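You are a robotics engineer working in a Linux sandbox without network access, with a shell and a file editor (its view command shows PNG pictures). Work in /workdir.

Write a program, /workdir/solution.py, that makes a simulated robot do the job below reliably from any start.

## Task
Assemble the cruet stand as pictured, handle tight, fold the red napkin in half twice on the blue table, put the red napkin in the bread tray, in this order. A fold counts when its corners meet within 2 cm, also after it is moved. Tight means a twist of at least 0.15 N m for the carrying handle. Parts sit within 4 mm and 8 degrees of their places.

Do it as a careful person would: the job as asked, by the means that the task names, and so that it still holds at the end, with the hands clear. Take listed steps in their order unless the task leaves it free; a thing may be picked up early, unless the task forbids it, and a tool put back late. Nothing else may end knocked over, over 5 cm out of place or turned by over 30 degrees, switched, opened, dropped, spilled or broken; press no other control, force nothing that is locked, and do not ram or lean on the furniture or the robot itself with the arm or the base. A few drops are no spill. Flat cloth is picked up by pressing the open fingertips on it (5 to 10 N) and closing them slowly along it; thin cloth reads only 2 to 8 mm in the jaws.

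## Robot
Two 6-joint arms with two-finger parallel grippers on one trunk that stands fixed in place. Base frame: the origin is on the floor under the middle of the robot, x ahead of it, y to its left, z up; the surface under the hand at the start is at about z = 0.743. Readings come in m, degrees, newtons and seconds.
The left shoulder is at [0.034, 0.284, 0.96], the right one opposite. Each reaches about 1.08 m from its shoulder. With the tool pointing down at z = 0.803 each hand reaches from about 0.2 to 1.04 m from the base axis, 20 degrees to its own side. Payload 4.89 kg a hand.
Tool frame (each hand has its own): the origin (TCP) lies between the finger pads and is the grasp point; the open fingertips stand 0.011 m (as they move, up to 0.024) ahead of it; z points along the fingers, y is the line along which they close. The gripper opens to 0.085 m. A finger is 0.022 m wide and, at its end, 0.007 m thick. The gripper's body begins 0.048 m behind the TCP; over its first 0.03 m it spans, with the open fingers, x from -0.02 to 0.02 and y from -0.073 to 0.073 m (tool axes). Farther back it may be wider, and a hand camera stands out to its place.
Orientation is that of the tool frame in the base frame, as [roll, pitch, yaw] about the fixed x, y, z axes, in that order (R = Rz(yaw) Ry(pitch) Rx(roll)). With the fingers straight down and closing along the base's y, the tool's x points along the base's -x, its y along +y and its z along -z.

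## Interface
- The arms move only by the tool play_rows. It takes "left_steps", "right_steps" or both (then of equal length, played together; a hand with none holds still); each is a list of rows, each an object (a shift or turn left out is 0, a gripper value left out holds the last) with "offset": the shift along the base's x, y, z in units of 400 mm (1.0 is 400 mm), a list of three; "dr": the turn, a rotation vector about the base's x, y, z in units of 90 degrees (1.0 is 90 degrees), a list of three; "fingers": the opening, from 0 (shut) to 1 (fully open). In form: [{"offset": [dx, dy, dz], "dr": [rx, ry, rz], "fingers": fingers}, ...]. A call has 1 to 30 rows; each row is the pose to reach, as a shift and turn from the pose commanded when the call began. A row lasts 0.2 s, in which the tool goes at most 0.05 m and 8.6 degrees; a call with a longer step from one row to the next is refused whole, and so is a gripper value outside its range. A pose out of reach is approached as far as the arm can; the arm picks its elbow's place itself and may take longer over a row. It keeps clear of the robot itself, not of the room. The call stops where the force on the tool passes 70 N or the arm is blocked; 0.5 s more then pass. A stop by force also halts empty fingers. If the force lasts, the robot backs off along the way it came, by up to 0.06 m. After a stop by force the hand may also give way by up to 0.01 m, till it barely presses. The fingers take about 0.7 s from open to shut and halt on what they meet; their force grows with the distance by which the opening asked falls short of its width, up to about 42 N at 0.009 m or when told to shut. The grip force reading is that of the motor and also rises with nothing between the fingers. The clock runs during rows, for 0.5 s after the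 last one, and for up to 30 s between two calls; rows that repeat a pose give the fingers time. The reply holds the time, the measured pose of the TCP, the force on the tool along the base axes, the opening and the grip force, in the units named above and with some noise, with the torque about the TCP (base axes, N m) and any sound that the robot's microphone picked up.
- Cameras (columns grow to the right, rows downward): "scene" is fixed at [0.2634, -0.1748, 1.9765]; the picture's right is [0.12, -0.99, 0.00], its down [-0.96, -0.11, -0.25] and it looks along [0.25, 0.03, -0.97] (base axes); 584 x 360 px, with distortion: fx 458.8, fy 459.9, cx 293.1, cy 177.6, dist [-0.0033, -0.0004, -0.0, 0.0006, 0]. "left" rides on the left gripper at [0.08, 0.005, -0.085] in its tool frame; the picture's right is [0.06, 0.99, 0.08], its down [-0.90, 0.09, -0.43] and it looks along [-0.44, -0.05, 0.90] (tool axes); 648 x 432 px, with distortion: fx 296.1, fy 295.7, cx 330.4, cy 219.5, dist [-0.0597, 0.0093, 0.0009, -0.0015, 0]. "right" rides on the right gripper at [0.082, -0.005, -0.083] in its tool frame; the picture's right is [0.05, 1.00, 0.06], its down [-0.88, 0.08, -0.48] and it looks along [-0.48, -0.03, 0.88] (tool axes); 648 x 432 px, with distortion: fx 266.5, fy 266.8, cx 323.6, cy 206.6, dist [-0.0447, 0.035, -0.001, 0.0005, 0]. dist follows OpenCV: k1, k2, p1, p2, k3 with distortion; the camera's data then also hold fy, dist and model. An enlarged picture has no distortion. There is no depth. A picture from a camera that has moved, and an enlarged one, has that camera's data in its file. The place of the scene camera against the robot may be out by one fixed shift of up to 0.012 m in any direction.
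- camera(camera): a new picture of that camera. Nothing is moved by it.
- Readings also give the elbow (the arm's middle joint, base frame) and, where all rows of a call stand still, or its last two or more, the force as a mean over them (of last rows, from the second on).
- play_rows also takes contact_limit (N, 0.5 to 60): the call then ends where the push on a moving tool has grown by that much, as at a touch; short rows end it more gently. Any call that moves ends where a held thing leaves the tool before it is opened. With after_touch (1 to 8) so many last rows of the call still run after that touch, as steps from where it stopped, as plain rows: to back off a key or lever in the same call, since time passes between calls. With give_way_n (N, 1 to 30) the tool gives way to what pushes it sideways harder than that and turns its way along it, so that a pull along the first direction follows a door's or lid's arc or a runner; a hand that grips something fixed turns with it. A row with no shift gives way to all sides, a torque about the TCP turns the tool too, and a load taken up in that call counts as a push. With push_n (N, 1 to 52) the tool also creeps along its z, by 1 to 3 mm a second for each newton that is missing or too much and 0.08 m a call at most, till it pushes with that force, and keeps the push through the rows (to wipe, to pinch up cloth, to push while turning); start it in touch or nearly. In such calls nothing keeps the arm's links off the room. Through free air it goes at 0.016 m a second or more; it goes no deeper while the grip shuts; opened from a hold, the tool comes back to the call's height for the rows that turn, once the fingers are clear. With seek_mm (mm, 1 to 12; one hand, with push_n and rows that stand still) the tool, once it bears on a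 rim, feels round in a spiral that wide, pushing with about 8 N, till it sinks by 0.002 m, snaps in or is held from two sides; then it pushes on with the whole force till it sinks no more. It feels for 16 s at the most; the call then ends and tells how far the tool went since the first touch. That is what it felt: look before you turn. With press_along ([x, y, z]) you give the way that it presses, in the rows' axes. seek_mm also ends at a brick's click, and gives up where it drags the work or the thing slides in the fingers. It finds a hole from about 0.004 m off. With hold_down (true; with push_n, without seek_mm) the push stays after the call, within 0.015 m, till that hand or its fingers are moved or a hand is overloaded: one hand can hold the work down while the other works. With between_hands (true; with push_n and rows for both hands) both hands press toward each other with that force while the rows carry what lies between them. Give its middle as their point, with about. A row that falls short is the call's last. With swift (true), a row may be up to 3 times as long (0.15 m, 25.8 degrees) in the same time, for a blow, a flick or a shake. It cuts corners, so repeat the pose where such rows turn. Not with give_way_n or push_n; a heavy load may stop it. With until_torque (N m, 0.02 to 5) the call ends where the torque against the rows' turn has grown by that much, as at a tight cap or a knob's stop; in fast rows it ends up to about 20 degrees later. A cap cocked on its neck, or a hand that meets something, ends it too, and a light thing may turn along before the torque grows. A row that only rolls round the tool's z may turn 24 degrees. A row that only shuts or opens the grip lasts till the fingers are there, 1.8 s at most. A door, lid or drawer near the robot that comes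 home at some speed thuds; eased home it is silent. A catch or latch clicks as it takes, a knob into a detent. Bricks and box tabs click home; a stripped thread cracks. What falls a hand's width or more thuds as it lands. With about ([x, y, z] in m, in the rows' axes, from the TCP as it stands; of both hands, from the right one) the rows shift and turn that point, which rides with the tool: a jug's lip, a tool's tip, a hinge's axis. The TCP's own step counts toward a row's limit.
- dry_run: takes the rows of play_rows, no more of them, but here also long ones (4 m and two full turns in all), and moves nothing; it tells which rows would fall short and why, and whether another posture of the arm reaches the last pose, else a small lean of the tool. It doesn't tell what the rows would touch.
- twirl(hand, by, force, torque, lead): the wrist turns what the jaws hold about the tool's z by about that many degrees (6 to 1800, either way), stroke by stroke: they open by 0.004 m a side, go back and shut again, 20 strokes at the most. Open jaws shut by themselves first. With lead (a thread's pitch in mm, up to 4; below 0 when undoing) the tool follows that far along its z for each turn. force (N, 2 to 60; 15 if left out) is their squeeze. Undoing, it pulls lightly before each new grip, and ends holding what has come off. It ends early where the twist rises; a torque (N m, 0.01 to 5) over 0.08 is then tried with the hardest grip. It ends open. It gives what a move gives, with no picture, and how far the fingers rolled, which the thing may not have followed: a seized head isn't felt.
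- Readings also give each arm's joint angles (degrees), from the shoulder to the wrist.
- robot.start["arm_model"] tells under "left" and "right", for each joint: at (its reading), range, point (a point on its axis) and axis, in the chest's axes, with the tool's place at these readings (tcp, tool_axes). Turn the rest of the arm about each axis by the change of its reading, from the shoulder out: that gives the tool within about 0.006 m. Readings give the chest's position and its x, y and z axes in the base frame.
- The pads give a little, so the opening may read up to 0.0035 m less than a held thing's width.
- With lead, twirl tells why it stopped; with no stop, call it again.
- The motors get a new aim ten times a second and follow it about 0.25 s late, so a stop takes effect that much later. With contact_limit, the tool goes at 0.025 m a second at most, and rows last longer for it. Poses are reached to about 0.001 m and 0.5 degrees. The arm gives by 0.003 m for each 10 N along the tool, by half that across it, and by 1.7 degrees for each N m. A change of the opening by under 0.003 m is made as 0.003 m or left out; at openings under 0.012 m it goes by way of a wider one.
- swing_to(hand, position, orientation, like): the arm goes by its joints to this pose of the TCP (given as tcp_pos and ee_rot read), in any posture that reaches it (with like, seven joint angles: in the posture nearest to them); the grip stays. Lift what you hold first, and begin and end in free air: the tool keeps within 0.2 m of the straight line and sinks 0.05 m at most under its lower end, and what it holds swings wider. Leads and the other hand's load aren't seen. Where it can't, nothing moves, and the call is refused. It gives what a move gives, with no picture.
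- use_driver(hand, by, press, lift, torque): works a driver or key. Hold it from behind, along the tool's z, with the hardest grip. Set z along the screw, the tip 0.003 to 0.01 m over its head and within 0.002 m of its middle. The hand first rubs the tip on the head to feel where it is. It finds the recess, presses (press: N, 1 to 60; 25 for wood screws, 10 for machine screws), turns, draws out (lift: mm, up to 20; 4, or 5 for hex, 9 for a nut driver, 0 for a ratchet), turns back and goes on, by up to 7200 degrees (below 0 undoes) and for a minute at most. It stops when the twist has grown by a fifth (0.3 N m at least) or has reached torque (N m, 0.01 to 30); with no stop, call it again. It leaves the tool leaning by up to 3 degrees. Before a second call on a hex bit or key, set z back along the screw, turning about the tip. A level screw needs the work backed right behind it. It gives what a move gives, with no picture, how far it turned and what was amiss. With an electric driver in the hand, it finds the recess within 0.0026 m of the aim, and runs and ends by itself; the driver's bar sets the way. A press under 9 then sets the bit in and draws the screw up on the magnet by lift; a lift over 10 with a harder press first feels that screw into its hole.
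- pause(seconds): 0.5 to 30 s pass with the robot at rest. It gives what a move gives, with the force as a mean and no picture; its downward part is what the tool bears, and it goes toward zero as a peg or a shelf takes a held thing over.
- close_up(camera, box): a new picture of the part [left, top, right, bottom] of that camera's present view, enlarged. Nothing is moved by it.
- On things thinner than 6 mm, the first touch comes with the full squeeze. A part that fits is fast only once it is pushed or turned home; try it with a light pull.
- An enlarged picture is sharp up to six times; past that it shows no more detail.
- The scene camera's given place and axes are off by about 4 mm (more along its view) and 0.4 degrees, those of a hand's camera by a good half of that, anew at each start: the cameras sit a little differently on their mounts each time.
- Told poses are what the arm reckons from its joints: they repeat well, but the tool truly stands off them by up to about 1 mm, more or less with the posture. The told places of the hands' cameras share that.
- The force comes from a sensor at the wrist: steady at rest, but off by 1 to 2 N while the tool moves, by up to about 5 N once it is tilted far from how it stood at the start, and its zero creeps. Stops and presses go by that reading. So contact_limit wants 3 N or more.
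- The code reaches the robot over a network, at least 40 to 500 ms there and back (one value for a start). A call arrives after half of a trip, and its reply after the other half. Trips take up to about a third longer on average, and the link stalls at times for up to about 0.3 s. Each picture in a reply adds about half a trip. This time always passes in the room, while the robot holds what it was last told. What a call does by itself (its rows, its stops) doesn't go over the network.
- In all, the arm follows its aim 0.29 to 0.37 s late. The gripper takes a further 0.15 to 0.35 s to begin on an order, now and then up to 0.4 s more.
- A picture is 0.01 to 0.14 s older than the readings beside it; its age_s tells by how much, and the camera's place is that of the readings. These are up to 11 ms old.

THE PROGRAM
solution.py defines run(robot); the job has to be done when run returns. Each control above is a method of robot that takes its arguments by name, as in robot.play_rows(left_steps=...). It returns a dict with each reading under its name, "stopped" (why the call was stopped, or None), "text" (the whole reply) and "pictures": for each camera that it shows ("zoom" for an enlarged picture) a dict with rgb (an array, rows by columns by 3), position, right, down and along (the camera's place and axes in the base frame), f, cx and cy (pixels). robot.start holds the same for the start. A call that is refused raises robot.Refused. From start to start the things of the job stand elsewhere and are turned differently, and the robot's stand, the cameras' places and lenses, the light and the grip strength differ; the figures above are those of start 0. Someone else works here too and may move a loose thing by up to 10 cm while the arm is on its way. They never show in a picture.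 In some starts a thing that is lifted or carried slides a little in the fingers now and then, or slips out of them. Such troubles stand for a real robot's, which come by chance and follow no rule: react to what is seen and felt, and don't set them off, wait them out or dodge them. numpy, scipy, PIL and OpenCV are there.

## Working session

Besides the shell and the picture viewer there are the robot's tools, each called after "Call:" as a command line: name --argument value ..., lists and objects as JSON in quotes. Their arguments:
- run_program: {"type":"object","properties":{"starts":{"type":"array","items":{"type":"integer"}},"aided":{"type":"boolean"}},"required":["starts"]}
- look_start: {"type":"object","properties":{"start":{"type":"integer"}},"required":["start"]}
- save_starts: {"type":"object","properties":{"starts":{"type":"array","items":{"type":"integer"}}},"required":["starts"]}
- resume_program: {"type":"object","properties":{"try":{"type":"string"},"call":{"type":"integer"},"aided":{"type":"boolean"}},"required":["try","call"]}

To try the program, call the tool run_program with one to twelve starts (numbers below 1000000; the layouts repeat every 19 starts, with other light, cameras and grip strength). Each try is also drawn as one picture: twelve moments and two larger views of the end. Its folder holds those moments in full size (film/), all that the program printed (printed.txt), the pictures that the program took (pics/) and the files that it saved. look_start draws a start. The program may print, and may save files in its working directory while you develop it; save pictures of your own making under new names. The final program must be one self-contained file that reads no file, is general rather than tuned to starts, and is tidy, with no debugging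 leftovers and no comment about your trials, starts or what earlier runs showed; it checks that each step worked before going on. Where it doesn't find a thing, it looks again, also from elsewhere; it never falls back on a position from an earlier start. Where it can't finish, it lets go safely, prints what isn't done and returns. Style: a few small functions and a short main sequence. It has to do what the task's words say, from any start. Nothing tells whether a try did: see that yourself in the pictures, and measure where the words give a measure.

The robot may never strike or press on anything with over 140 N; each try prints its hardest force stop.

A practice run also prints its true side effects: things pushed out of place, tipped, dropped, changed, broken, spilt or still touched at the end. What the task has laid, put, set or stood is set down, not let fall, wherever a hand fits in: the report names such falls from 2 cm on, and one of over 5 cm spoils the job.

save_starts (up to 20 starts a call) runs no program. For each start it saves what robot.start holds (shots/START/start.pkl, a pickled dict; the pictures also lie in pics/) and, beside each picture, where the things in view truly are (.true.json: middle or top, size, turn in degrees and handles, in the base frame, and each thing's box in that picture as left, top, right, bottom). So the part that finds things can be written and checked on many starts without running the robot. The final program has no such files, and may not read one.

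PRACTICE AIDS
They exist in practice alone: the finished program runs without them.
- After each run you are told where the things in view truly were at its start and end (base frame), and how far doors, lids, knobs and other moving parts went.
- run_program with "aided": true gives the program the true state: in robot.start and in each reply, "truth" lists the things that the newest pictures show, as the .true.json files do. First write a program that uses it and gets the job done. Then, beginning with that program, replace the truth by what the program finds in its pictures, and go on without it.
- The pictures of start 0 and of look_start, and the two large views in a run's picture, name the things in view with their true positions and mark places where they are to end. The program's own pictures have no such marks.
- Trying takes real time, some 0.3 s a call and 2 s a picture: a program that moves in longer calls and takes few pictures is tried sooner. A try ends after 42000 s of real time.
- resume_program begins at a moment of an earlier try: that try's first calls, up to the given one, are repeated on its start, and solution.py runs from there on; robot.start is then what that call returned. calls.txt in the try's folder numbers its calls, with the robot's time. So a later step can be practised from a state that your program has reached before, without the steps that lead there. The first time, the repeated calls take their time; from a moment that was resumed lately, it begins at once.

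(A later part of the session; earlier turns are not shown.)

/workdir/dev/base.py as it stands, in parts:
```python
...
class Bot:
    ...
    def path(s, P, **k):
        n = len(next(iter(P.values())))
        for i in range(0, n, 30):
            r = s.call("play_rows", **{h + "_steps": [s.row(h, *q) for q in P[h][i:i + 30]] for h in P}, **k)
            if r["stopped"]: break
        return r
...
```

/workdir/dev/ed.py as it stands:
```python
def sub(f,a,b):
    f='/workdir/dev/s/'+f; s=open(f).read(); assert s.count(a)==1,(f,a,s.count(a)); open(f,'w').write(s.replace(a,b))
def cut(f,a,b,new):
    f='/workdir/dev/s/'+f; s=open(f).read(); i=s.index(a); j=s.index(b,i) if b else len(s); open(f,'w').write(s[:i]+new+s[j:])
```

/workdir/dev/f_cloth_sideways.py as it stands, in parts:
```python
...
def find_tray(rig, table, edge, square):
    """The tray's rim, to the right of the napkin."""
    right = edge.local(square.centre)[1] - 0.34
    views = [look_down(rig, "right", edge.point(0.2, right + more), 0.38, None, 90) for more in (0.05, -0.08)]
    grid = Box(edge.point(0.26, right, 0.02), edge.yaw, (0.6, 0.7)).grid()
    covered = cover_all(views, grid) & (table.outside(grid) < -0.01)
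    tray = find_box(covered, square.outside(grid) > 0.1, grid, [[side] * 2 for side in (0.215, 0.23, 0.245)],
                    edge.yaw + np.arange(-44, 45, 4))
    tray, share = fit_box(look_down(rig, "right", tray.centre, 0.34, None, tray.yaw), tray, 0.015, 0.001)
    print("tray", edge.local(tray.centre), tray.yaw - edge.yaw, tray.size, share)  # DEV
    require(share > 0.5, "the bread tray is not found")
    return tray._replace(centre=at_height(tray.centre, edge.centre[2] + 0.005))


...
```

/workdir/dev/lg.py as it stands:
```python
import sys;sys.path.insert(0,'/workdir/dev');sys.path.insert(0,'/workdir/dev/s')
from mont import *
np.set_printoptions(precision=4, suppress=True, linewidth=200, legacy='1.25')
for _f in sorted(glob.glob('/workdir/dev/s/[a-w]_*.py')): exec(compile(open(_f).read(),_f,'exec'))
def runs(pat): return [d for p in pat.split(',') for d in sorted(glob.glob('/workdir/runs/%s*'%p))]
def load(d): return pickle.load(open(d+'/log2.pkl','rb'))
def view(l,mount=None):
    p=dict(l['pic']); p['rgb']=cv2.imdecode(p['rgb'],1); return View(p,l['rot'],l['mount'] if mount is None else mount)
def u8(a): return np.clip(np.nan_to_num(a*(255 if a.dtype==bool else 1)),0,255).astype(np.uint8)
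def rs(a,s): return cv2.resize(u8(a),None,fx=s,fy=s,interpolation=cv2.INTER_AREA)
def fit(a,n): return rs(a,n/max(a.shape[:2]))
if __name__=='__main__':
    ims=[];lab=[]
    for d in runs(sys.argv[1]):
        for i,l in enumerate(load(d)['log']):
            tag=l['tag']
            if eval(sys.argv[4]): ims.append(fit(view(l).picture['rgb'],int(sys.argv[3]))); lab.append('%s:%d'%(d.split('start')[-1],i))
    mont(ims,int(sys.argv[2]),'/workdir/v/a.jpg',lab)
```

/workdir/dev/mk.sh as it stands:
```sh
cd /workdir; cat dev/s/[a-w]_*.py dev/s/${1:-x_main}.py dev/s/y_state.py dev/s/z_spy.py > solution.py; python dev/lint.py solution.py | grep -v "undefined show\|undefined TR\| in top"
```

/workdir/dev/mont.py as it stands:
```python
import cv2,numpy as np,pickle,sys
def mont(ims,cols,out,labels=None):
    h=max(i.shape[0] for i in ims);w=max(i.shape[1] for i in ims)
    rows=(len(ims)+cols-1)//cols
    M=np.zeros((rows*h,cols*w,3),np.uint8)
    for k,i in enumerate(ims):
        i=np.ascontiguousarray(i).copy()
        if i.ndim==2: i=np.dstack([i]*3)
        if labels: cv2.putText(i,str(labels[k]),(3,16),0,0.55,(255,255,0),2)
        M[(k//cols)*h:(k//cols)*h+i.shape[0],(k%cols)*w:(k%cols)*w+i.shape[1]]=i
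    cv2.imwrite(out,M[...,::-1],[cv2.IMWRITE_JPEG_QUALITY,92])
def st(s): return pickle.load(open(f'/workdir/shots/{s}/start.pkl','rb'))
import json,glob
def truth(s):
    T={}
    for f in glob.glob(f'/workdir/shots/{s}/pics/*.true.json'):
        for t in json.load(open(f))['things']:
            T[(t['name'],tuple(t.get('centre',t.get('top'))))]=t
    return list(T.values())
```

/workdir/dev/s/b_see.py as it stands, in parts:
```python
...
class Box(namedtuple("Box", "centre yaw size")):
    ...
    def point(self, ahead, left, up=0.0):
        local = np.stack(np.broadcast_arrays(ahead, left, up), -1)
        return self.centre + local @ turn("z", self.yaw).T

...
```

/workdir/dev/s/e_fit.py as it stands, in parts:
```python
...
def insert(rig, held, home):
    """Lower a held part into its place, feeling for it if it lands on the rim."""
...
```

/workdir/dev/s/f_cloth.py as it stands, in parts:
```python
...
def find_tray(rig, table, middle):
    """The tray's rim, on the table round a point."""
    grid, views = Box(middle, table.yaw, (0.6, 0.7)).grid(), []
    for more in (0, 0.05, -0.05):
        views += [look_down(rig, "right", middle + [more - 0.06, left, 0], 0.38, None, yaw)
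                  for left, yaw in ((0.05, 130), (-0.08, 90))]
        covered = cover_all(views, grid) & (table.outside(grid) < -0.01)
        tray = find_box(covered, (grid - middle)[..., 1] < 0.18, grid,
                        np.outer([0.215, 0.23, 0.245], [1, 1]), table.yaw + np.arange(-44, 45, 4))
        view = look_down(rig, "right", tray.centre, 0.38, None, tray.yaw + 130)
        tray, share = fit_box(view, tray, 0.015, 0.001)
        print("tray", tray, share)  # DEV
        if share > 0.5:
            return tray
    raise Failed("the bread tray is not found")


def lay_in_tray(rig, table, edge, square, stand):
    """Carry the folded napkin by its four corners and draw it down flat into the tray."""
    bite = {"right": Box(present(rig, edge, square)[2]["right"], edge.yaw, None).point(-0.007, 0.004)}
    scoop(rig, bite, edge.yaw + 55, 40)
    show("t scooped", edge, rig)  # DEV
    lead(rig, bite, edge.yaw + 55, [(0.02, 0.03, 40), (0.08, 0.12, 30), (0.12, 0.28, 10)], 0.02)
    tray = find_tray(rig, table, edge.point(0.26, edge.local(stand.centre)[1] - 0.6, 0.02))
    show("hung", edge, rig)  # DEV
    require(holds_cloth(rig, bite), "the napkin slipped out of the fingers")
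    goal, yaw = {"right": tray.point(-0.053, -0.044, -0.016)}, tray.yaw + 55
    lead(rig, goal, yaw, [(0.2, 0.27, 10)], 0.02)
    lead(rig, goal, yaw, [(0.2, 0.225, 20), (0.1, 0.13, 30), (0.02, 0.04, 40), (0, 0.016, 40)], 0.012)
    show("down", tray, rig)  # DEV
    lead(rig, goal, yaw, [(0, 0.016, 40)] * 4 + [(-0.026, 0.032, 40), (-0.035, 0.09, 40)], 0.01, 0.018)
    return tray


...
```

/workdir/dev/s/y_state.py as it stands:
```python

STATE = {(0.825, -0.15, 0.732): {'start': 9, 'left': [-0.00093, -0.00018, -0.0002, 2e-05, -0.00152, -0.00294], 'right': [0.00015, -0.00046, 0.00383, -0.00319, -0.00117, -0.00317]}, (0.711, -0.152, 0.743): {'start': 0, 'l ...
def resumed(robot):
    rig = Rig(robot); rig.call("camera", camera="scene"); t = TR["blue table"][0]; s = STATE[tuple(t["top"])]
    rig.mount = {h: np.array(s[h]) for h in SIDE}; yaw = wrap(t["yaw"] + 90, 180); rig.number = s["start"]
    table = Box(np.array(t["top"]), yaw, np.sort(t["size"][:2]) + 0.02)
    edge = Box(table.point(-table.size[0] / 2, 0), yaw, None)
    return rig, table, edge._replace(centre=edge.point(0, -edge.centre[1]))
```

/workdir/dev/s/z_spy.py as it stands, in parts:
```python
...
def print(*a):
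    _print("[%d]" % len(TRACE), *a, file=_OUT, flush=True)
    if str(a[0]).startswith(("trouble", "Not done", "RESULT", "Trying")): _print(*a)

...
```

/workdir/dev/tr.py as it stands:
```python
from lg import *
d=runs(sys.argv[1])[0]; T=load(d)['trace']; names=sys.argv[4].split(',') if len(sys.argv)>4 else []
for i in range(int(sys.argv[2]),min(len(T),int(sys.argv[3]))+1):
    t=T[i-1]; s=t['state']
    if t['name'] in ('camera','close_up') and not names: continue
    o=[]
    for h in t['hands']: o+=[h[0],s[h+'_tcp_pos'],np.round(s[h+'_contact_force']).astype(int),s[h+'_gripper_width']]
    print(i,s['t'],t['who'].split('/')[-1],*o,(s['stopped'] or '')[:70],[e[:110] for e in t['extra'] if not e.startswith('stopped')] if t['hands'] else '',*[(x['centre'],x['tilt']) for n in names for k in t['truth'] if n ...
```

Call:
run_program --starts '[38,9]' --aided true

```text
start 38: the program ran to its end; ended at 595 s after 283 calls; force stops 0; side effects: none; picture: runs/042_start38/film.png
truly, at the start (base frame, m): cruet stand middle [0.725, 0.13, 0.761], turned -89.0 degrees; oil cruet middle [0.518, 0.238, 0.79], turned -88.0 degrees; vinegar cruet middle [0.522, 0.064, 0.79], turned -60.0 degrees; salt pot middle [0.473, 0.335, 0.769], turned -161.0 degrees; paprika pot middle [0.745, 0.257, 0.769], turned -8.0 degrees; cork stopper middle [0.603, 0.098, 0.754], turned -31.0 degrees; cork stopper middle [0.55, 0.143, 0.754], turned 101.0 degrees; carrying handle middle [0.686, 0.255, 0.805], turned -67.0 degrees; red napkin middle [0.599, -0.171, 0.743], its own corners [[0.443, 0.006, 0.744], [0.425, -0.316, 0.744], [0.747, -0.342, 0.744], [0.765, -0.019, 0.744]], 100% lying open; blue table top [0.711, -0.152, 0.743], turned -93.0 degrees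; bread tray inside top [0.647, -0.499, 0.748], turned -109.0 degrees; bread tray middle [0.647, -0.499, 0.756], turned -109.0 degrees; red tape gun middle [0.634, 0.469, 0.772], turned 8.0 degrees
truly, at the end (base frame, m): cruet stand middle [0.725, 0.13, 0.761], turned -82.0 degrees; oil cruet middle [0.749, 0.177, 0.801], turned -88.0 degrees; vinegar cruet middle [0.762, 0.091, 0.801], turned -60.0 degrees; salt pot middle [0.683, 0.166, 0.78], turned -160.0 degrees; paprika pot middle [0.696, 0.083, 0.78], turned 38.0 degrees; cork stopper middle [0.762, 0.091, 0.849], turned -31.0 degrees; cork stopper middle [0.749, 0.177, 0.849], turned 94.0 degrees; carrying handle middle [0.725, 0.13, 0.831], turned 41.0 degrees; red napkin middle [0.648, -0.493, 0.752], its own corners [[0.548, -0.543, 0.75], [0.554, -0.548, 0.75], [0.56, -0.549, 0.75], [0.564, -0.543, 0.749]], 27% lying open; blue table top [0.711, -0.152, 0.743], turned -93.0 degrees; bread tray inside top [0.647, -0.499, 0.748], turned -109.0 degrees; red tape gun middle [0.634, 0.469, 0.772], turned 8.0 degrees; bread tray middle [0.647, -0.499, 0.756], turned -109.0 degrees; tumbler middle [0.793, 0.557, 0.789], turned -8.0 degrees; brown carton back bottom flap middle [0.563, 0.753, 0.754], turned to 0.0 degrees (shut 90.0, open 0.0)
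truly, parts that move: brown carton right bottom flap turns from 90 (shut) to 0 (open) degrees: -0 at the start, -0 to -0 on the way, -0 at the end; brown carton back bottom flap turns from 90 (shut) to 0 (open) degrees: 0 at the start, 0 to 0 on the way, 0 at the end; brown carton right wall turns from 90 (shut) to 0 (open) degrees: 2 at the start, 2 to 2 on the way, 2 at the end
RESULT f2 [[298,-215,2],[301,-210,2],[298,-207,1],[292,-203,1]] max 13
RESULT tray [[-79,-74,-13],[-72,-77,-13],[-66,-76,-13],[-64,-69,-14]] max 16

start 9: the program ran to its end; ended at 604 s after 283 calls; force stops 0; side effects: none; picture: runs/042_start9/film.png
truly, at the start (base frame, m): cruet stand middle [0.83, 0.075, 0.75], turned -95.0 degrees; oil cruet middle [0.664, 0.243, 0.777], turned -141.0 degrees; vinegar cruet middle [0.879, 0.33, 0.777], turned 54.0 degrees; salt pot middle [0.653, 0.345, 0.757], turned 57.0 degrees; paprika pot middle [0.633, 0.146, 0.757], turned 168.0 degrees; cork stopper middle [0.581, 0.061, 0.743], turned 173.0 degrees; cork stopper middle [0.627, 0.057, 0.743], turned -141.0 degrees; carrying handle middle [0.785, 0.281, 0.791], turned -88.0 degrees; red napkin middle [0.743, -0.179, 0.732], its own corners [[0.583, -0.005, 0.733], [0.571, -0.328, 0.733], [0.894, -0.346, 0.733], [0.906, -0.023, 0.733]], 100% lying open; blue table top [0.825, -0.15, 0.732], turned -93.0 degrees; bread tray inside top [0.755, -0.467, 0.737], turned -94.0 degrees; red tape gun middle [0.779, 0.474, 0.761], turned -4.0 degrees; bread tray middle [0.755, -0.467, 0.745], turned -94.0 degrees
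truly, at the end (base frame, m): cruet stand middle [0.829, 0.074, 0.75], turned -93.0 degrees; oil cruet middle [0.861, 0.113, 0.788], turned -146.0 degrees; vinegar cruet middle [0.857, 0.031, 0.788], turned 54.0 degrees; salt pot middle [0.796, 0.116, 0.768], turned 47.0 degrees; paprika pot middle [0.793, 0.035, 0.768], turned 168.0 degrees; cork stopper middle [0.861, 0.113, 0.833], turned 173.0 degrees; cork stopper middle [0.857, 0.031, 0.833], turned -141.0 degrees; carrying handle middle [0.829, 0.074, 0.816], turned -146.0 degrees; red napkin middle [0.77, -0.445, 0.746], its own corners [[0.698, -0.512, 0.74], [0.696, -0.511, 0.739], [0.69, -0.518, 0.738], [0.704, -0.514, 0.738]], 23% lying open; blue table top [0.825, -0.15, 0.732], turned -93.0 degrees; bread tray inside top [0.755, -0.467, 0.737], turned -94.0 degrees; bread tray middle [0.755, -0.467, 0.745], turned -94.0 degrees
RESULT f2 [[292,-250,2],[291,-252,2],[301,-256,0],[296,-247,0]] max 11
RESULT tray [[-54,-48,-13],[-56,-47,-14],[-62,-54,-15],[-48,-50,-15]] max 15
```

```bash
cd /workdir; for s in 38 9; do grep -v "examine\|carry\|short\|^\[[0-9]*\] [(\[]\|corners" runs/042_start$s/out.txt | cut -c1-170; done; rm v/a.jpg; python dev/lg.py 042 4 400 "'find_tray' in tag or 'lies_in' in tag"
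```

```text
[70] pushed [ 0.0008  0.0004 -0.0005] [-0.1, 0.2, 4.9] 
[71] stroke 159.86084190419672 [-0.07, 0.05, 0.02] None
[77] stroke 289.85505136276197 [-0.05, 0.15, 0.03] None
[83] stroke 289.74681197669213 [0.07, 0.21, 0.02] None
[89] stroke 244.74262787398493 [-0.11, 0.0, -0.1] stopped in row 27 (left hand): the torque grew by the amount asked; the commanded pose is now the measured one
[94] stroke 5.112650557646077 [-0.03, 0.09, -0.08] stopped in row 4 (left hand): the torque grew by the amount asked; the commanded pose is now the measured one
[101] seated handle handle 0.9 [-0.0002  0.0004  0.    ]
[112] pushed [-0.0008 -0.0005  0.0004] [-0.4, -0.1, 3.5] 
[119] seated oil cruet oil cruet 0.9 [-0.0009  0.0005  0.    ]
[130] pushed [ 0.0003 -0.0004  0.0003] [0.9, 0.5, 3.1] 
[137] seated vinegar cruet vinegar cruet 0.9 [-0.0001 -0.0012  0.    ]
[148] pushed [ 0.0003 -0.0002  0.0001] [-0.4, 0.5, 4.7] 
[155] seated salt pot salt pot 1.0 [-0.0002 -0.0002  0.    ]
[166] pushed [ 0.0003 -0.0001  0.0036] [-0.1, -0.4, 5.2] 
[173] seated paprika pot paprika pot 1.0 [-0.0005  0.0009  0.    ]
[175] seated oil cruet oil cruet 0.9 [-0.0014  0.0004  0.    ]
[186] pushed [ 0.0006 -0.0001  0.0027] [0.8, 0.4, 5.5] 
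[193] cork 0.00031641691742778644 snap
[197] seated vinegar cruet vinegar cruet 0.9 [-0.0006 -0.0006  0.    ]
[208] pushed [ 0.0007 -0.0001  0.0014] [-1.9, 1.1, 7.3] 
[215] cork -8.552039547837786e-05 snap
[223] filled 0.995370548975734 0.14295580110497239 [ 0.2013 -0.1606  0.    ] -0.82012939453125
[223] true edge [2,-136,0] 0.17987060546875 [[0.443, 0.006, 0.744], [0.425, -0.316, 0.744], [0.747, -0.342, 0.744], [0.765, -0.019, 0.744]]
[223] flat [[32,8,1],[32,-315,1],[355,-323,1],[355,1,1]] max 462 tip [196,-120,241]
[226] filled 0.9953319702171984 0.013812154696132596 [ 0.1999 -0.158   0.    ] -0.82012939453125
[230] lay True 0.002 0.002
[237] filled 0.9827769161701085 0.11188811188811189 [ 0.1491 -0.1355  0.    ] 2.0
[237] lack 0.0009695686282970954 [ 0.307  -0.2136  0.    ]
[237] present [[-27,-216,-2],[-20,-219,-1],[303,-211,2],[296,-208,1]] max 329 tip [137,-104,159]
[237] rim [-0.     -0.0542  0.    ]
[237] rim [-0.     -0.2196  0.    ]
[241] scoop [(0.002, [0.5, 0.3, -0.1]), (0.0024, [0.4, 0.7, 1.7])]
[241] scooped [[-7,-212,33],[-6,-213,32],[300,-204,2],[294,-201,1]] max 309 tip [6,-204,14]
[243] laid [[268,-204,37],[269,-205,35],[298,-206,2],[292,-203,1]] max 46 tip [269,-196,14]
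[249] filled 0.9981252929229808 0.105 [ 0.2219 -0.1265  0.    ] -2.0
[249] square [array([ 0.3014, -0.217 ,  0.    ]), array([ 0.3079, -0.0422,  0.    ]), array([ 0.1343, -0.2091,  0.    ]), array([ 0.1453, -0.0438,  0.    ])]
[250] RESULT f2 [[298,-215,2],[301,-210,2],[298,-207,1],[292,-203,1]] max 13
[253] slid [1.5, -0.2, 4.5] [ 0.0012 -0.0002  0.0136] None
[257] filled 0.9766895857789704 0.007434944237918215 [ 0.0706 -0.0465  0.    ] -2.0
[257] lack 0.008279226222699342 [ 0.1493 -0.1316  0.    ]
[257] present [[-25,-126,1],[-18,-128,1],[-15,-126,1],[-12,-120,0]] max 14 tip [58,-3,159]
[260] slid [1.5, 0.7, 4.3] [0.0018 0.     0.0133] None
[264] filled 0.9703820539782685 0.007619047619047619 [ 0.0646 -0.0463  0.    ] 0.0
[264] lack 0.004003655037885811 [ 0.145  -0.1291  0.    ]
[264] present [[-30,-127,-3],[-22,-131,-1],[-17,-128,-2],[-16,-122,-2]] max 15 tip [68,-3,159]
[264] rim [-0.      0.0367  0.    ]
[264] rim [ 0.     -0.1308  0.    ]
[268] scoop [(0.0032, [-0.1, 2.1, 1.8])]
[268] t scooped [[-24,-117,42],[-16,-122,39],[-13,-120,34],[-7,-112,22]] max 27 tip [-7,-102,14]
[275] tray Box(centre=array([ 0.6471, -0.4986,  0.7626]), yaw=-18.88088450232985, size=array([0.2453, 0.2453])) 0.6583333333333333
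[275] hung [[240,-430,310],[243,-440,311],[244,-444,306],[245,-446,292]] max 24 tip [246,-445,279]
[277] down [[-71,-59,28],[-63,-63,25],[-59,-62,20],[-55,-54,9]] max 26 tip [-53,-44,1]
[281] checks 0.0044399999999999995 -0.03725695829839376 (0.13570688664913177, 0.13696829974651337)
[281] RESULT tray [[-79,-74,-13],[-72,-77,-13],[-66,-76,-13],[-64,-69,-14]] max 16
[70] pushed [-0.0003 -0.0003  0.0008] [-0.9, -0.3, 4.8] 
[71] stroke 160.22028576085194 [0.02, 0.26, 0.02] None
[77] stroke 289.62847027630147 [0.06, 0.16, 0.02] None
[83] stroke 289.63266644384134 [0.12, 0.33, 0.01] None
[89] stroke 289.72193968098844 [0.08, 0.2, 0.02] None
[95] stroke 121.84261889226178 [0.03, -0.13, -0.16] stopped in row 15 (left hand): the torque grew by the amount asked; the commanded pose is now the measured one
[99] stroke 8.02473431369907 [-0.06, -0.09, -0.13] stopped in row 4 (left hand): the torque grew by the amount asked; the commanded pose is now the measured one
[106] seated handle handle 0.9 [-0.0001  0.      0.    ]
[117] pushed [0.     0.0004 0.0005] [0.4, -0.4, 3.5] 
[124] seated oil cruet oil cruet 0.9 [-0.0006 -0.0001  0.    ]
[135] pushed [-0.0001  0.0002  0.0003] [0.3, -0.4, 3.5] 
[142] seated vinegar cruet vinegar cruet 0.9 [-0.0011 -0.0013  0.    ]
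[153] pushed [-0.0006  0.0003 -0.0001] [-0.6, 0.7, 5.1] 
[160] seated salt pot salt pot 1.0 [-0.0007  0.0006  0.    ]
[171] pushed [-0.0001 -0.0003  0.    ] [-0.3, 0.2, 5.3] 
[178] seated paprika pot paprika pot 0.8625000000000002 [-0.0007 -0.      0.    ]
[180] seated oil cruet oil cruet 0.9 [-0.0004 -0.0005  0.    ]
[191] pushed [ 0.0008 -0.0001  0.0022] [0.3, 0.2, 5.9] 
[198] cork 0.00034686612721124277 snap
[202] seated vinegar cruet vinegar cruet 0.9 [-0.0004 -0.001   0.    ]
[213] pushed [ 0.0004 -0.      0.0023] [-0.4, -0.1, 6.1] 
[220] cork 4.898615985982069e-05 snap
[228] filled 0.9940202924269897 0.3680939226519337 [ 0.2268 -0.1641  0.    ] -1.0195650292517833
[228] true edge [1,-134,-1] -0.019565029251783272 [[0.583, -0.005, 0.733], [0.571, -0.328, 0.733], [0.894, -0.346, 0.733], [0.906, -0.023, 0.733]]
[228] flat [[59,-2,0],[64,-325,0],[387,-326,0],[382,-3,0]] max 462 tip [218,-116,239]
[231] filled 0.9891525163862164 0.2852209944751381 [ 0.2273 -0.1656  0.    ] 0.9804349707482167
[236] lay True 0.0024 0.002
[243] filled 0.9879213253897005 0.0675990675990676 [ 0.1492 -0.1804  0.    ] 2.0
[243] lack 0.003428599074093857 [ 0.3094 -0.2582  0.    ]
[243] present [[-23,-259,-10],[-18,-262,-3],[304,-255,0],[297,-247,0]] max 327 tip [136,-143,159]
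[243] rim [-0.     -0.1016  0.    ]
[243] rim [ 0.    -0.264  0.   ]
[247] scoop [(0.002, [1.0, 0.0, 0.2]), (0.002, [-0.7, -1.3, -1.4])]
[247] scooped [[-1,-256,24],[0,-258,24],[304,-255,0],[297,-247,0]] max 306 tip [6,-249,13]
[249] laid [[271,-249,27],[271,-250,25],[301,-257,0],[296,-247,0]] max 41 tip [271,-241,14]
[255] filled 0.9981252929229808 0.07125 [ 0.2244 -0.1731  0.    ] -2.0
[255] square [array([ 0.3033, -0.2583,  0.    ]), array([ 0.3115, -0.0922,  0.    ]), array([ 0.1401, -0.2539,  0.    ]), array([ 0.1512, -0.0838,  0.    ])]
[256] RESULT f2 [[292,-250,2],[291,-252,2],[301,-256,0],[296,-247,0]] max 11
[259] slid [1.7, -0.9, 3.8] [ 0.0012 -0.0005  0.013 ] None
[263] filled 0.9769351738598637 0.0 [ 0.0654 -0.0931  0.    ] -2.0
[263] lack -0.001098121857916235 [ 0.1399 -0.1793  0.    ]
[263] present [[-18,-165,-1],[-20,-164,-2],[-23,-174,-5],[-15,-168,-3]] max 12 tip [51,-46,158]
[263] rim [ 0.     -0.0088  0.    ]
[263] rim [ 0.     -0.1747  0.    ]
[267] scoop [(0.0027, [0.0, -1.1, 0.1])]
[267] t scooped [[-13,-157,29],[-14,-156,28],[-14,-161,32],[-6,-156,22]] max 13 tip [-6,-146,14]
[274] tray Box(centre=array([ 0.755 , -0.4676,  0.7527]), yaw=-3.679233808661119, size=array([0.2278, 0.2278])) 0.875
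[274] hung [[220,-413,296],[219,-413,295],[220,-414,302],[224,-419,291]] max 12 tip [224,-418,278]
[276] down [[-47,-36,39],[-48,-35,37],[-47,-41,42],[-41,-36,32]] max 13 tip [-40,-26,24]
[280] checks 0.00314 -0.021788462298096126 (0.09629595279693604, 0.1290232092142105)
[280] RESULT tray [[-54,-48,-13],[-56,-47,-14],[-62,-54,-15],[-48,-50,-15]] max 15
```

View /workdir/v/a.jpg

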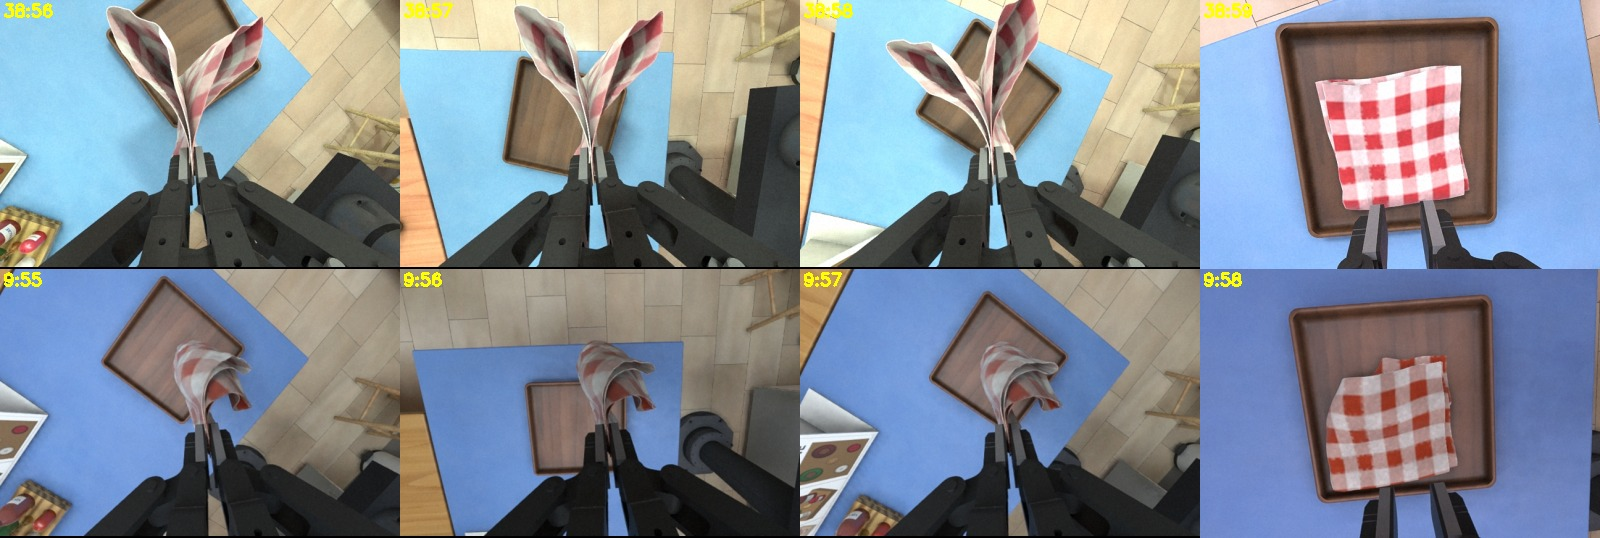

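```bash
cd /workdir; python dev/tr.py 042_start9 268 280 | cut -c1-330; python dev/tr.py 042_start38 274 280 | cut -c1-200; python - <<'E'
import sys; sys.path.insert(0,'/workdir/dev')
from lg import *
T=load(runs('042_start9')[0])['trace']
for i in range(266,280): print(i+1,T[i]['state']['right_joint angles'],T[i]['state']['right_ee_rot'])
E
```

```text
268 574.2 play r [0.5759, -0.0645, 1.0358] [ 0  0 -1] 0.0027  []
269 577.1 play r [0.6619, -0.4343, 1.034] [-1  0  0] 0.0027  []
271 579.4 play r [0.695, -0.549, 1.0343] [0 1 0] 0.0027  []
273 582.2 play r [0.7222, -0.4239, 1.0343] [-1  0 -1] 0.0027  []
275 584.7 play r [0.8224, -0.356, 1.0308] [ 0 -1 -1] 0.0027  []
276 591.1 play r [0.7049, -0.5037, 0.7948] [ 0 -1 -2] 0.0027  ['right hand out of reach, approached as far as the arm can: row 28 (row 28: joint 6 at its end (1 is at the sho']
277 593.0 play r [0.7021, -0.5072, 0.7887] [-1 -1 -2] 0.0176  ['right hand out of reach, approached as far as the arm can: row 2 (row 2: joint 6 at its end (1 is at the shoul']
278 594.9 play r [0.7017, -0.5074, 0.9532] [ 0 -2 -3] 0.0176  []
279 598.0 play r [0.7562, -0.4136, 0.9537] [0 1 0] 0.0176  []
274 573.4 play r [0.6295, -0.4526, 1.0447] [0 0 0] 0.0027  []
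276 576.0 play r [0.7415, -0.4079, 1.0401] [0 0 0] 0.0027  []
277 582.8 play r [0.5709, -0.5334, 0.7815] [0 2 1] 0.0032  []
278 585.3 play r [0.5553, -0.5452, 0.7933] [0 2 0] 0.018  ['right hand out of reach, approached as far as the arm can: row 8 (row 8: joint 6 at its end (1 is at the shoul']
279 587.1 play r [0.5549, -0.5448, 0.9536] [0 2 0] 0.018  []
280 590.1 play r [0.6629, -0.4518, 0.9644] [0 0 0] 0.018  []
267 [-0.6, 37.2, 0.0, 141.9, 204.1, 57.1, -136.2] [-139.5, 2.0, -36.1]
268 [19.1, 13.8, 0.0, 92.6, 112.9, 82.2, -122.5] [-170.3, 3.0, -37.7]
269 [-10.3, 10.7, 0.0, 98.7, 121.0, 99.6, -141.6] [179.8, -15.0, -49.7]
270 [-10.3, 10.7, 0.0, 98.7, 121.0, 99.6, -141.6] [179.8, -15.0, -49.7]
271 [-18.0, 20.0, 0.0, 84.7, 109.5, 104.4, -108.5] [180.0, -15.2, -90.1]
272 [-18.0, 20.0, 0.0, 84.7, 109.5, 104.4, -108.5] [180.0, -15.2, -90.1]
273 [-8.2, 18.9, 0.0, 87.8, 117.5, 100.3, -136.1] [-179.8, -14.8, -53.2]
274 [-8.2, 18.9, 0.0, 87.8, 117.5, 100.3, -136.1] [-179.8, -14.8, -53.2]
275 [-8.6, 35.2, 0.0, 61.1, 98.7, 79.8, -150.2] [-170.0, 3.0, -37.9]
276 [-33.8, 36.8, 0.0, 108.1, 145.7, 50.2, -175.5] [-140.2, 2.1, -37.2]
277 [-34.2, 37.4, 0.0, 108.6, 146.8, 50.2, -175.5] [-140.2, 2.1, -37.7]
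278 [-34.2, 20.9, 0.0, 103.1, 124.9, 50.2, -175.4] [-140.3, 2.1, -37.8]
279 [-5.4, 31.5, 0.0, 78.7, 110.8, 104.9, -91.6] [-179.8, -14.9, -93.8]
280 [-5.4, 31.5, 0.0, 78.7, 110.8, 104.9, -91.6] [-179.8, -14.9, -93.8]
```

```bash
cd /workdir; cat > /tmp/e.py <<'E'
import sys; sys.path.insert(0,'/workdir/dev')
from ed import *
sub('f_cloth.py','''0.38, None, yaw)
                  for left, yaw in ((0.05, 130), (-0.08, 90))]''','''0.38, None, 90)
                  for left in (0.05, -0.08)]''')
sub('f_cloth.py','tray.yaw + 130)','tray.yaw + 55)')
sub('f_cloth.py','tray.point(-0.053, -0.044, -0.016)}, tray.yaw + 55','tray.point(-0.047, 0.053, -0.016)}, tray.yaw - 35')
E
python /tmp/e.py; sh dev/mk.sh x_cloth
```

```text
unused: ['assemble', 'resumed'] lines 1249
```

Call:
run_program --starts '[9,7,10,18]' --aided true

```text
start 9: the program ran to its end; ended at 208 s after 89 calls; force stops 0; side effects: none; picture: runs/043_start9/film.png
truly, at the start (base frame, m): cruet stand middle [0.83, 0.075, 0.75], turned -95.0 degrees; oil cruet middle [0.664, 0.243, 0.777], turned -141.0 degrees; vinegar cruet middle [0.879, 0.33, 0.777], turned 54.0 degrees; salt pot middle [0.653, 0.345, 0.757], turned 57.0 degrees; paprika pot middle [0.633, 0.146, 0.757], turned 168.0 degrees; cork stopper middle [0.581, 0.061, 0.743], turned 173.0 degrees; cork stopper middle [0.627, 0.057, 0.743], turned -141.0 degrees; carrying handle middle [0.785, 0.281, 0.791], turned -88.0 degrees; red napkin middle [0.743, -0.179, 0.732], its own corners [[0.583, -0.005, 0.733], [0.571, -0.328, 0.733], [0.894, -0.346, 0.733], [0.906, -0.023, 0.733]], 100% lying open; blue table top [0.825, -0.15, 0.732], turned -93.0 degrees; bread tray inside top [0.755, -0.467, 0.737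], turned -94.0 degrees; red tape gun middle [0.779, 0.474, 0.761], turned -4.0 degrees; bread tray middle [0.755, -0.467, 0.745], turned -94.0 degrees
truly, at the end (base frame, m): cruet stand middle [0.83, 0.075, 0.75], turned -95.0 degrees; oil cruet middle [0.664, 0.243, 0.777], turned -141.0 degrees; vinegar cruet middle [0.879, 0.33, 0.777], turned 54.0 degrees; salt pot middle [0.653, 0.345, 0.757], turned 57.0 degrees; paprika pot middle [0.633, 0.146, 0.757], turned 168.0 degrees; cork stopper middle [0.581, 0.061, 0.743], turned 173.0 degrees; cork stopper middle [0.627, 0.057, 0.743], turned -141.0 degrees; carrying handle middle [0.785, 0.281, 0.791], turned -88.0 degrees; red napkin middle [0.761, -0.473, 0.744], its own corners [[0.689, -0.399, 0.74], [0.691, -0.395, 0.74], [0.687, -0.394, 0.739], [0.693, -0.402, 0.738]], 24% lying open; blue table top [0.825, -0.15, 0.732], turned -93.0 degrees; bread tray inside top [0.755, -0.467, 0.737], turned -94.0 degrees; bread tray middle [0.755, -0.467, 0.745], turned -94.0 degrees
RESULT f2 [[298,-249,3],[299,-251,2],[302,-256,0],[295,-249,0]] max 10
RESULT tray [[-71,64,-13],[-69,68,-13],[-73,69,-14],[-66,62,-15]] max 10

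start 7: the program ran to its end; ended at 206 s after 89 calls; force stops 0; side effects: none; picture: runs/043_start7/film.png
truly, at the start (base frame, m): cruet stand middle [0.879, 0.213, 0.77], turned -95.0 degrees; oil cruet middle [0.639, 0.426, 0.802], turned 56.0 degrees; vinegar cruet middle [0.648, 0.195, 0.802], turned -62.0 degrees; salt pot middle [0.686, 0.3, 0.779], turned 144.0 degrees; paprika pot middle [0.71, 0.382, 0.779], turned 122.0 degrees; cork stopper middle [0.809, 0.386, 0.762], turned -115.0 degrees; cork stopper middle [0.77, 0.244, 0.762], turned 107.0 degrees; carrying handle middle [0.859, 0.344, 0.819], turned -97.0 degrees; red napkin middle [0.798, -0.083, 0.75], its own corners [[0.628, 0.081, 0.75], [0.635, -0.242, 0.75], [0.959, -0.241, 0.75], [0.951, 0.082, 0.75]], 100% lying open; blue table top [0.879, -0.045, 0.75], turned -91.0 degrees; bread tray inside top [0.845, -0.403, 0.755], turned -75.0 degrees
truly, at the end (base frame, m): cruet stand middle [0.879, 0.213, 0.77], turned -95.0 degrees; oil cruet middle [0.639, 0.426, 0.802], turned 56.0 degrees; vinegar cruet middle [0.648, 0.195, 0.802], turned -62.0 degrees; salt pot middle [0.686, 0.3, 0.779], turned 144.0 degrees; paprika pot middle [0.71, 0.382, 0.779], turned 122.0 degrees; cork stopper middle [0.809, 0.386, 0.762], turned -115.0 degrees; cork stopper middle [0.77, 0.244, 0.762], turned 107.0 degrees; carrying handle middle [0.859, 0.344, 0.819], turned -97.0 degrees; red napkin middle [0.852, -0.404, 0.76], its own corners [[0.756, -0.357, 0.757], [0.757, -0.363, 0.757], [0.752, -0.364, 0.756], [0.76, -0.363, 0.755]], 28% lying open; blue table top [0.879, -0.045, 0.75], turned -91.0 degrees; bread tray inside top [0.845, -0.403, 0.755], turned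 -75.0 degrees; bread tray middle [0.845, -0.403, 0.762], turned -75.0 degrees
RESULT f2 [[296,-145,2],[300,-140,2],[303,-141,1],[297,-137,0]] max 8
RESULT tray [[-73,69,-13],[-74,63,-13],[-79,63,-14],[-71,62,-15]] max 8

start 10: the program ran to its end; ended at 201 s after 88 calls; force stops 0; side effects: none; picture: runs/043_start10/film.png
truly, at the start (base frame, m): cruet stand middle [0.787, 0.09, 0.765], turned -83.0 degrees; oil cruet middle [0.813, 0.236, 0.792], turned -108.0 degrees; vinegar cruet middle [0.586, 0.244, 0.792], turned -155.0 degrees; salt pot middle [0.575, 0.057, 0.772], turned -123.0 degrees; paprika pot middle [0.668, 0.27, 0.772], turned 120.0 degrees; cork stopper middle [0.699, 0.197, 0.758], turned 141.0 degrees; cork stopper middle [0.606, 0.289, 0.758], turned -169.0 degrees; carrying handle middle [0.855, 0.285, 0.808], turned -105.0 degrees; red napkin middle [0.64, -0.206, 0.748], its own corners [[0.492, -0.022, 0.748], [0.459, -0.343, 0.748], [0.78, -0.383, 0.748], [0.813, -0.062, 0.748]], 100% lying open; blue table top [0.745, -0.177, 0.747], turned -95.0 degrees; bread tray inside top [0.689, -0.528, 0.752], turned -93.0 degrees; tumbler middle [0.635, 0.494, 0.793], turned -5.0 degrees; red tape gun middle [0.756, 0.45, 0.776], turned 57.0 degrees
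truly, at the end (base frame, m): cruet stand middle [0.787, 0.09, 0.765], turned -83.0 degrees; oil cruet middle [0.813, 0.236, 0.792], turned -108.0 degrees; vinegar cruet middle [0.586, 0.244, 0.792], turned -155.0 degrees; salt pot middle [0.575, 0.057, 0.772], turned -123.0 degrees; paprika pot middle [0.668, 0.27, 0.772], turned 120.0 degrees; cork stopper middle [0.699, 0.197, 0.758], turned 141.0 degrees; cork stopper middle [0.606, 0.289, 0.758], turned -169.0 degrees; carrying handle middle [0.855, 0.285, 0.808], turned -105.0 degrees; red napkin middle [0.701, -0.528, 0.759], its own corners [[0.615, -0.451, 0.756], [0.616, -0.451, 0.755], [0.622, -0.455, 0.753], [0.73, -0.423, 0.765]], 30% lying open; blue table top [0.745, -0.177, 0.747], turned -95.0 degrees; bread tray inside top [0.689, -0.528, 0.752], turned -93.0 degrees; bread tray middle [0.689, -0.528, 0.76], turned -93.0 degrees; tumbler middle [0.635, 0.494, 0.793], turned -5.0 degrees; red tape gun middle [0.756, 0.45, 0.776], turned 57.0 degrees
RESULT f2 [[302,-236,3],[304,-235,2],[297,-232,2],[291,-228,1]] max 14
RESULT tray [[-78,73,-11],[-77,73,-12],[-71,69,-14],[35,107,-2]] max 119

start 18: the program ran to its end; ended at 202 s after 88 calls; force stops 0; side effects: none; picture: runs/043_start18/film.png
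truly, at the start (base frame, m): cruet stand middle [0.811, 0.261, 0.753], turned 86.0 degrees; oil cruet middle [0.925, 0.454, 0.78], turned 138.0 degrees; vinegar cruet middle [0.784, 0.437, 0.78], turned -35.0 degrees; salt pot middle [0.624, 0.268, 0.76], turned -4.0 degrees; paprika pot middle [0.706, 0.268, 0.76], turned 50.0 degrees; cork stopper middle [0.693, 0.35, 0.746], turned -9.0 degrees; cork stopper middle [0.614, 0.385, 0.746], turned 142.0 degrees; carrying handle middle [0.801, 0.39, 0.795], turned -80.0 degrees; red napkin middle [0.792, -0.049, 0.736], its own corners [[0.637, 0.129, 0.736], [0.617, -0.193, 0.736], [0.938, -0.22, 0.736], [0.958, 0.103, 0.736]], 100% lying open; blue table top [0.878, -0.014, 0.736], turned -91.0 degrees; bread tray inside top [0.799, -0.356, 0.74], turned -115.0 degrees; syrup bottle middle [0.633, 0.662, 0.801], turned 96.0 degrees
truly, at the end (base frame, m): cruet stand middle [0.811, 0.261, 0.753], turned 86.0 degrees; oil cruet middle [0.925, 0.454, 0.78], turned 138.0 degrees; vinegar cruet middle [0.784, 0.437, 0.78], turned -35.0 degrees; salt pot middle [0.624, 0.268, 0.76], turned -4.0 degrees; paprika pot middle [0.706, 0.268, 0.76], turned 50.0 degrees; cork stopper middle [0.693, 0.35, 0.746], turned -9.0 degrees; cork stopper middle [0.614, 0.385, 0.746], turned 142.0 degrees; carrying handle middle [0.801, 0.39, 0.795], turned -80.0 degrees; red napkin middle [0.803, -0.365, 0.748], its own corners [[0.771, -0.27, 0.744], [0.769, -0.269, 0.743], [0.765, -0.263, 0.742], [0.77, -0.272, 0.741]], 24% lying open; blue table top [0.878, -0.014, 0.736], turned -91.0 degrees; bread tray inside top [0.799, -0.356, 0.74], turned -115.0 degrees; bread tray middle [0.799, -0.356, 0.747], turned -115.0 degrees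; syrup bottle middle [0.633, 0.662, 0.801], turned 96.0 degrees
RESULT f2 [[292,-78,0],[293,-79,-1],[299,-85,-2],[292,-79,-3]] max 10
RESULT tray [[-63,67,-15],[-65,67,-16],[-71,71,-17],[-63,65,-18]] max 10
```

```bash
cd /workdir; for s in 9 7 10 18; do echo $s; grep "present\|scooped\|tray B\|down\|checks" runs/043_start$s/out.txt | cut -c1-120; done; rm v/a.jpg; python dev/lg.py 043 4 400 "(tag.endswith('find_tray/look_down') and 'lies' in load(d)['log'][i+1]['tag']) or 'lies_in' in tag"
```

```text
9
[52] present [[-24,-256,-12],[-19,-262,-4],[303,-254,1],[296,-248,0]] max 328 tip [136,-142,158]
[56] scooped [[-3,-253,26],[-3,-256,27],[303,-254,1],[296,-248,0]] max 307 tip [6,-248,13]
[72] present [[-18,-168,0],[-20,-169,-2],[-24,-173,-6],[-18,-166,-4]] max 10 tip [51,-45,159]
[76] t scooped [[-12,-157,29],[-14,-157,29],[-14,-158,29],[-8,-153,20]] max 12 tip [-6,-146,14]
[83] tray Box(centre=array([ 0.7552, -0.4678,  0.7527]), yaw=-3.7556959908748584, size=array([0.2278, 0.2278])) 0.833333
[85] down [[-60,57,15],[-58,61,16],[-58,62,16],[-55,56,7]] max 11 tip [-47,53,0]
[89] checks 0.003284 -0.02600000000000001 (0.15208671987056732, 0.12485848367214203)
7
[52] present [[-26,-147,-1],[-19,-149,0],[304,-141,1],[297,-137,0]] max 330 tip [135,-29,153]
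[56] scooped [[-4,-146,29],[-4,-146,29],[302,-136,1],[296,-132,0]] max 307 tip [6,-136,13]
[72] present [[-22,-55,1],[-16,-58,1],[-18,-62,0],[-13,-56,-1]] max 9 tip [53,68,153]
[76] t scooped [[-18,-47,35],[-12,-50,32],[-12,-52,34],[-5,-45,23]] max 18 tip [-6,-35,14]
[83] tray Box(centre=array([ 0.8447, -0.4042,  0.7699]), yaw=15.439211317088846, size=array([0.211, 0.211])) 0.675
[85] down [[-59,64,20],[-63,58,18],[-64,57,19],[-58,53,9]] max 15 tip [-47,53,0]
[89] checks 0.0038559999999999996 -0.01999999999999999 (0.1284254938364029, 0.15705716609954834)
10
[51] present [[-26,-241,-1],[-20,-243,0],[304,-235,2],[297,-230,1]] max 330 tip [141,-126,152]
[55] scooped [[-7,-237,35],[-6,-238,34],[300,-231,2],[294,-226,1]] max 309 tip [6,-229,14]
[71] present [[-24,-151,0],[-22,-152,0],[-19,-147,0],[-15,-141,-1]] max 14 tip [59,-24,153]
[75] t scooped [[-17,-143,40],[-14,-145,38],[-13,-139,31],[-4,-125,10]] max 38 tip [-5,-126,14]
[82] tray Box(centre=array([ 0.6887, -0.528 ,  0.7672]), yaw=-3.333280327601653, size=array([0.2316, 0.2316])) 0.7666666
[84] down [[-63,63,26],[-64,62,24],[-58,62,17],[35,107,-2]] max 112 tip [-47,53,0]
[88] checks 0.004504 -0.023555366507258937 (0.1802246868610382, 0.13194067776203156)
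18
[51] present [[-26,-83,-19],[-20,-88,-13],[300,-84,-2],[293,-78,-3]] max 326 tip [140,23,160]
[55] scooped [[-3,-81,26],[-3,-83,27],[300,-84,-2],[293,-78,-3]] max 304 tip [6,-75,13]
[71] present [[-19,-42,-2],[-19,-44,-3],[-25,-49,-8],[-19,-42,-7]] max 11 tip [54,73,160]
[75] t scooped [[-12,-27,24],[-11,-29,25],[-13,-30,27],[-8,-24,17]] max 13 tip [-5,-21,14]
[82] tray Box(centre=array([ 0.7992, -0.3573,  0.7586]), yaw=-25.12413546733803, size=array([0.2269, 0.2269])) 0.8
[84] down [[-53,59,10],[-56,58,12],[-57,62,14],[-49,58,4]] max 13 tip [-47,53,0]
[88] checks 0.003116 -0.02400000000000002 (0.1259058713912964, 0.1265697032213211)
```

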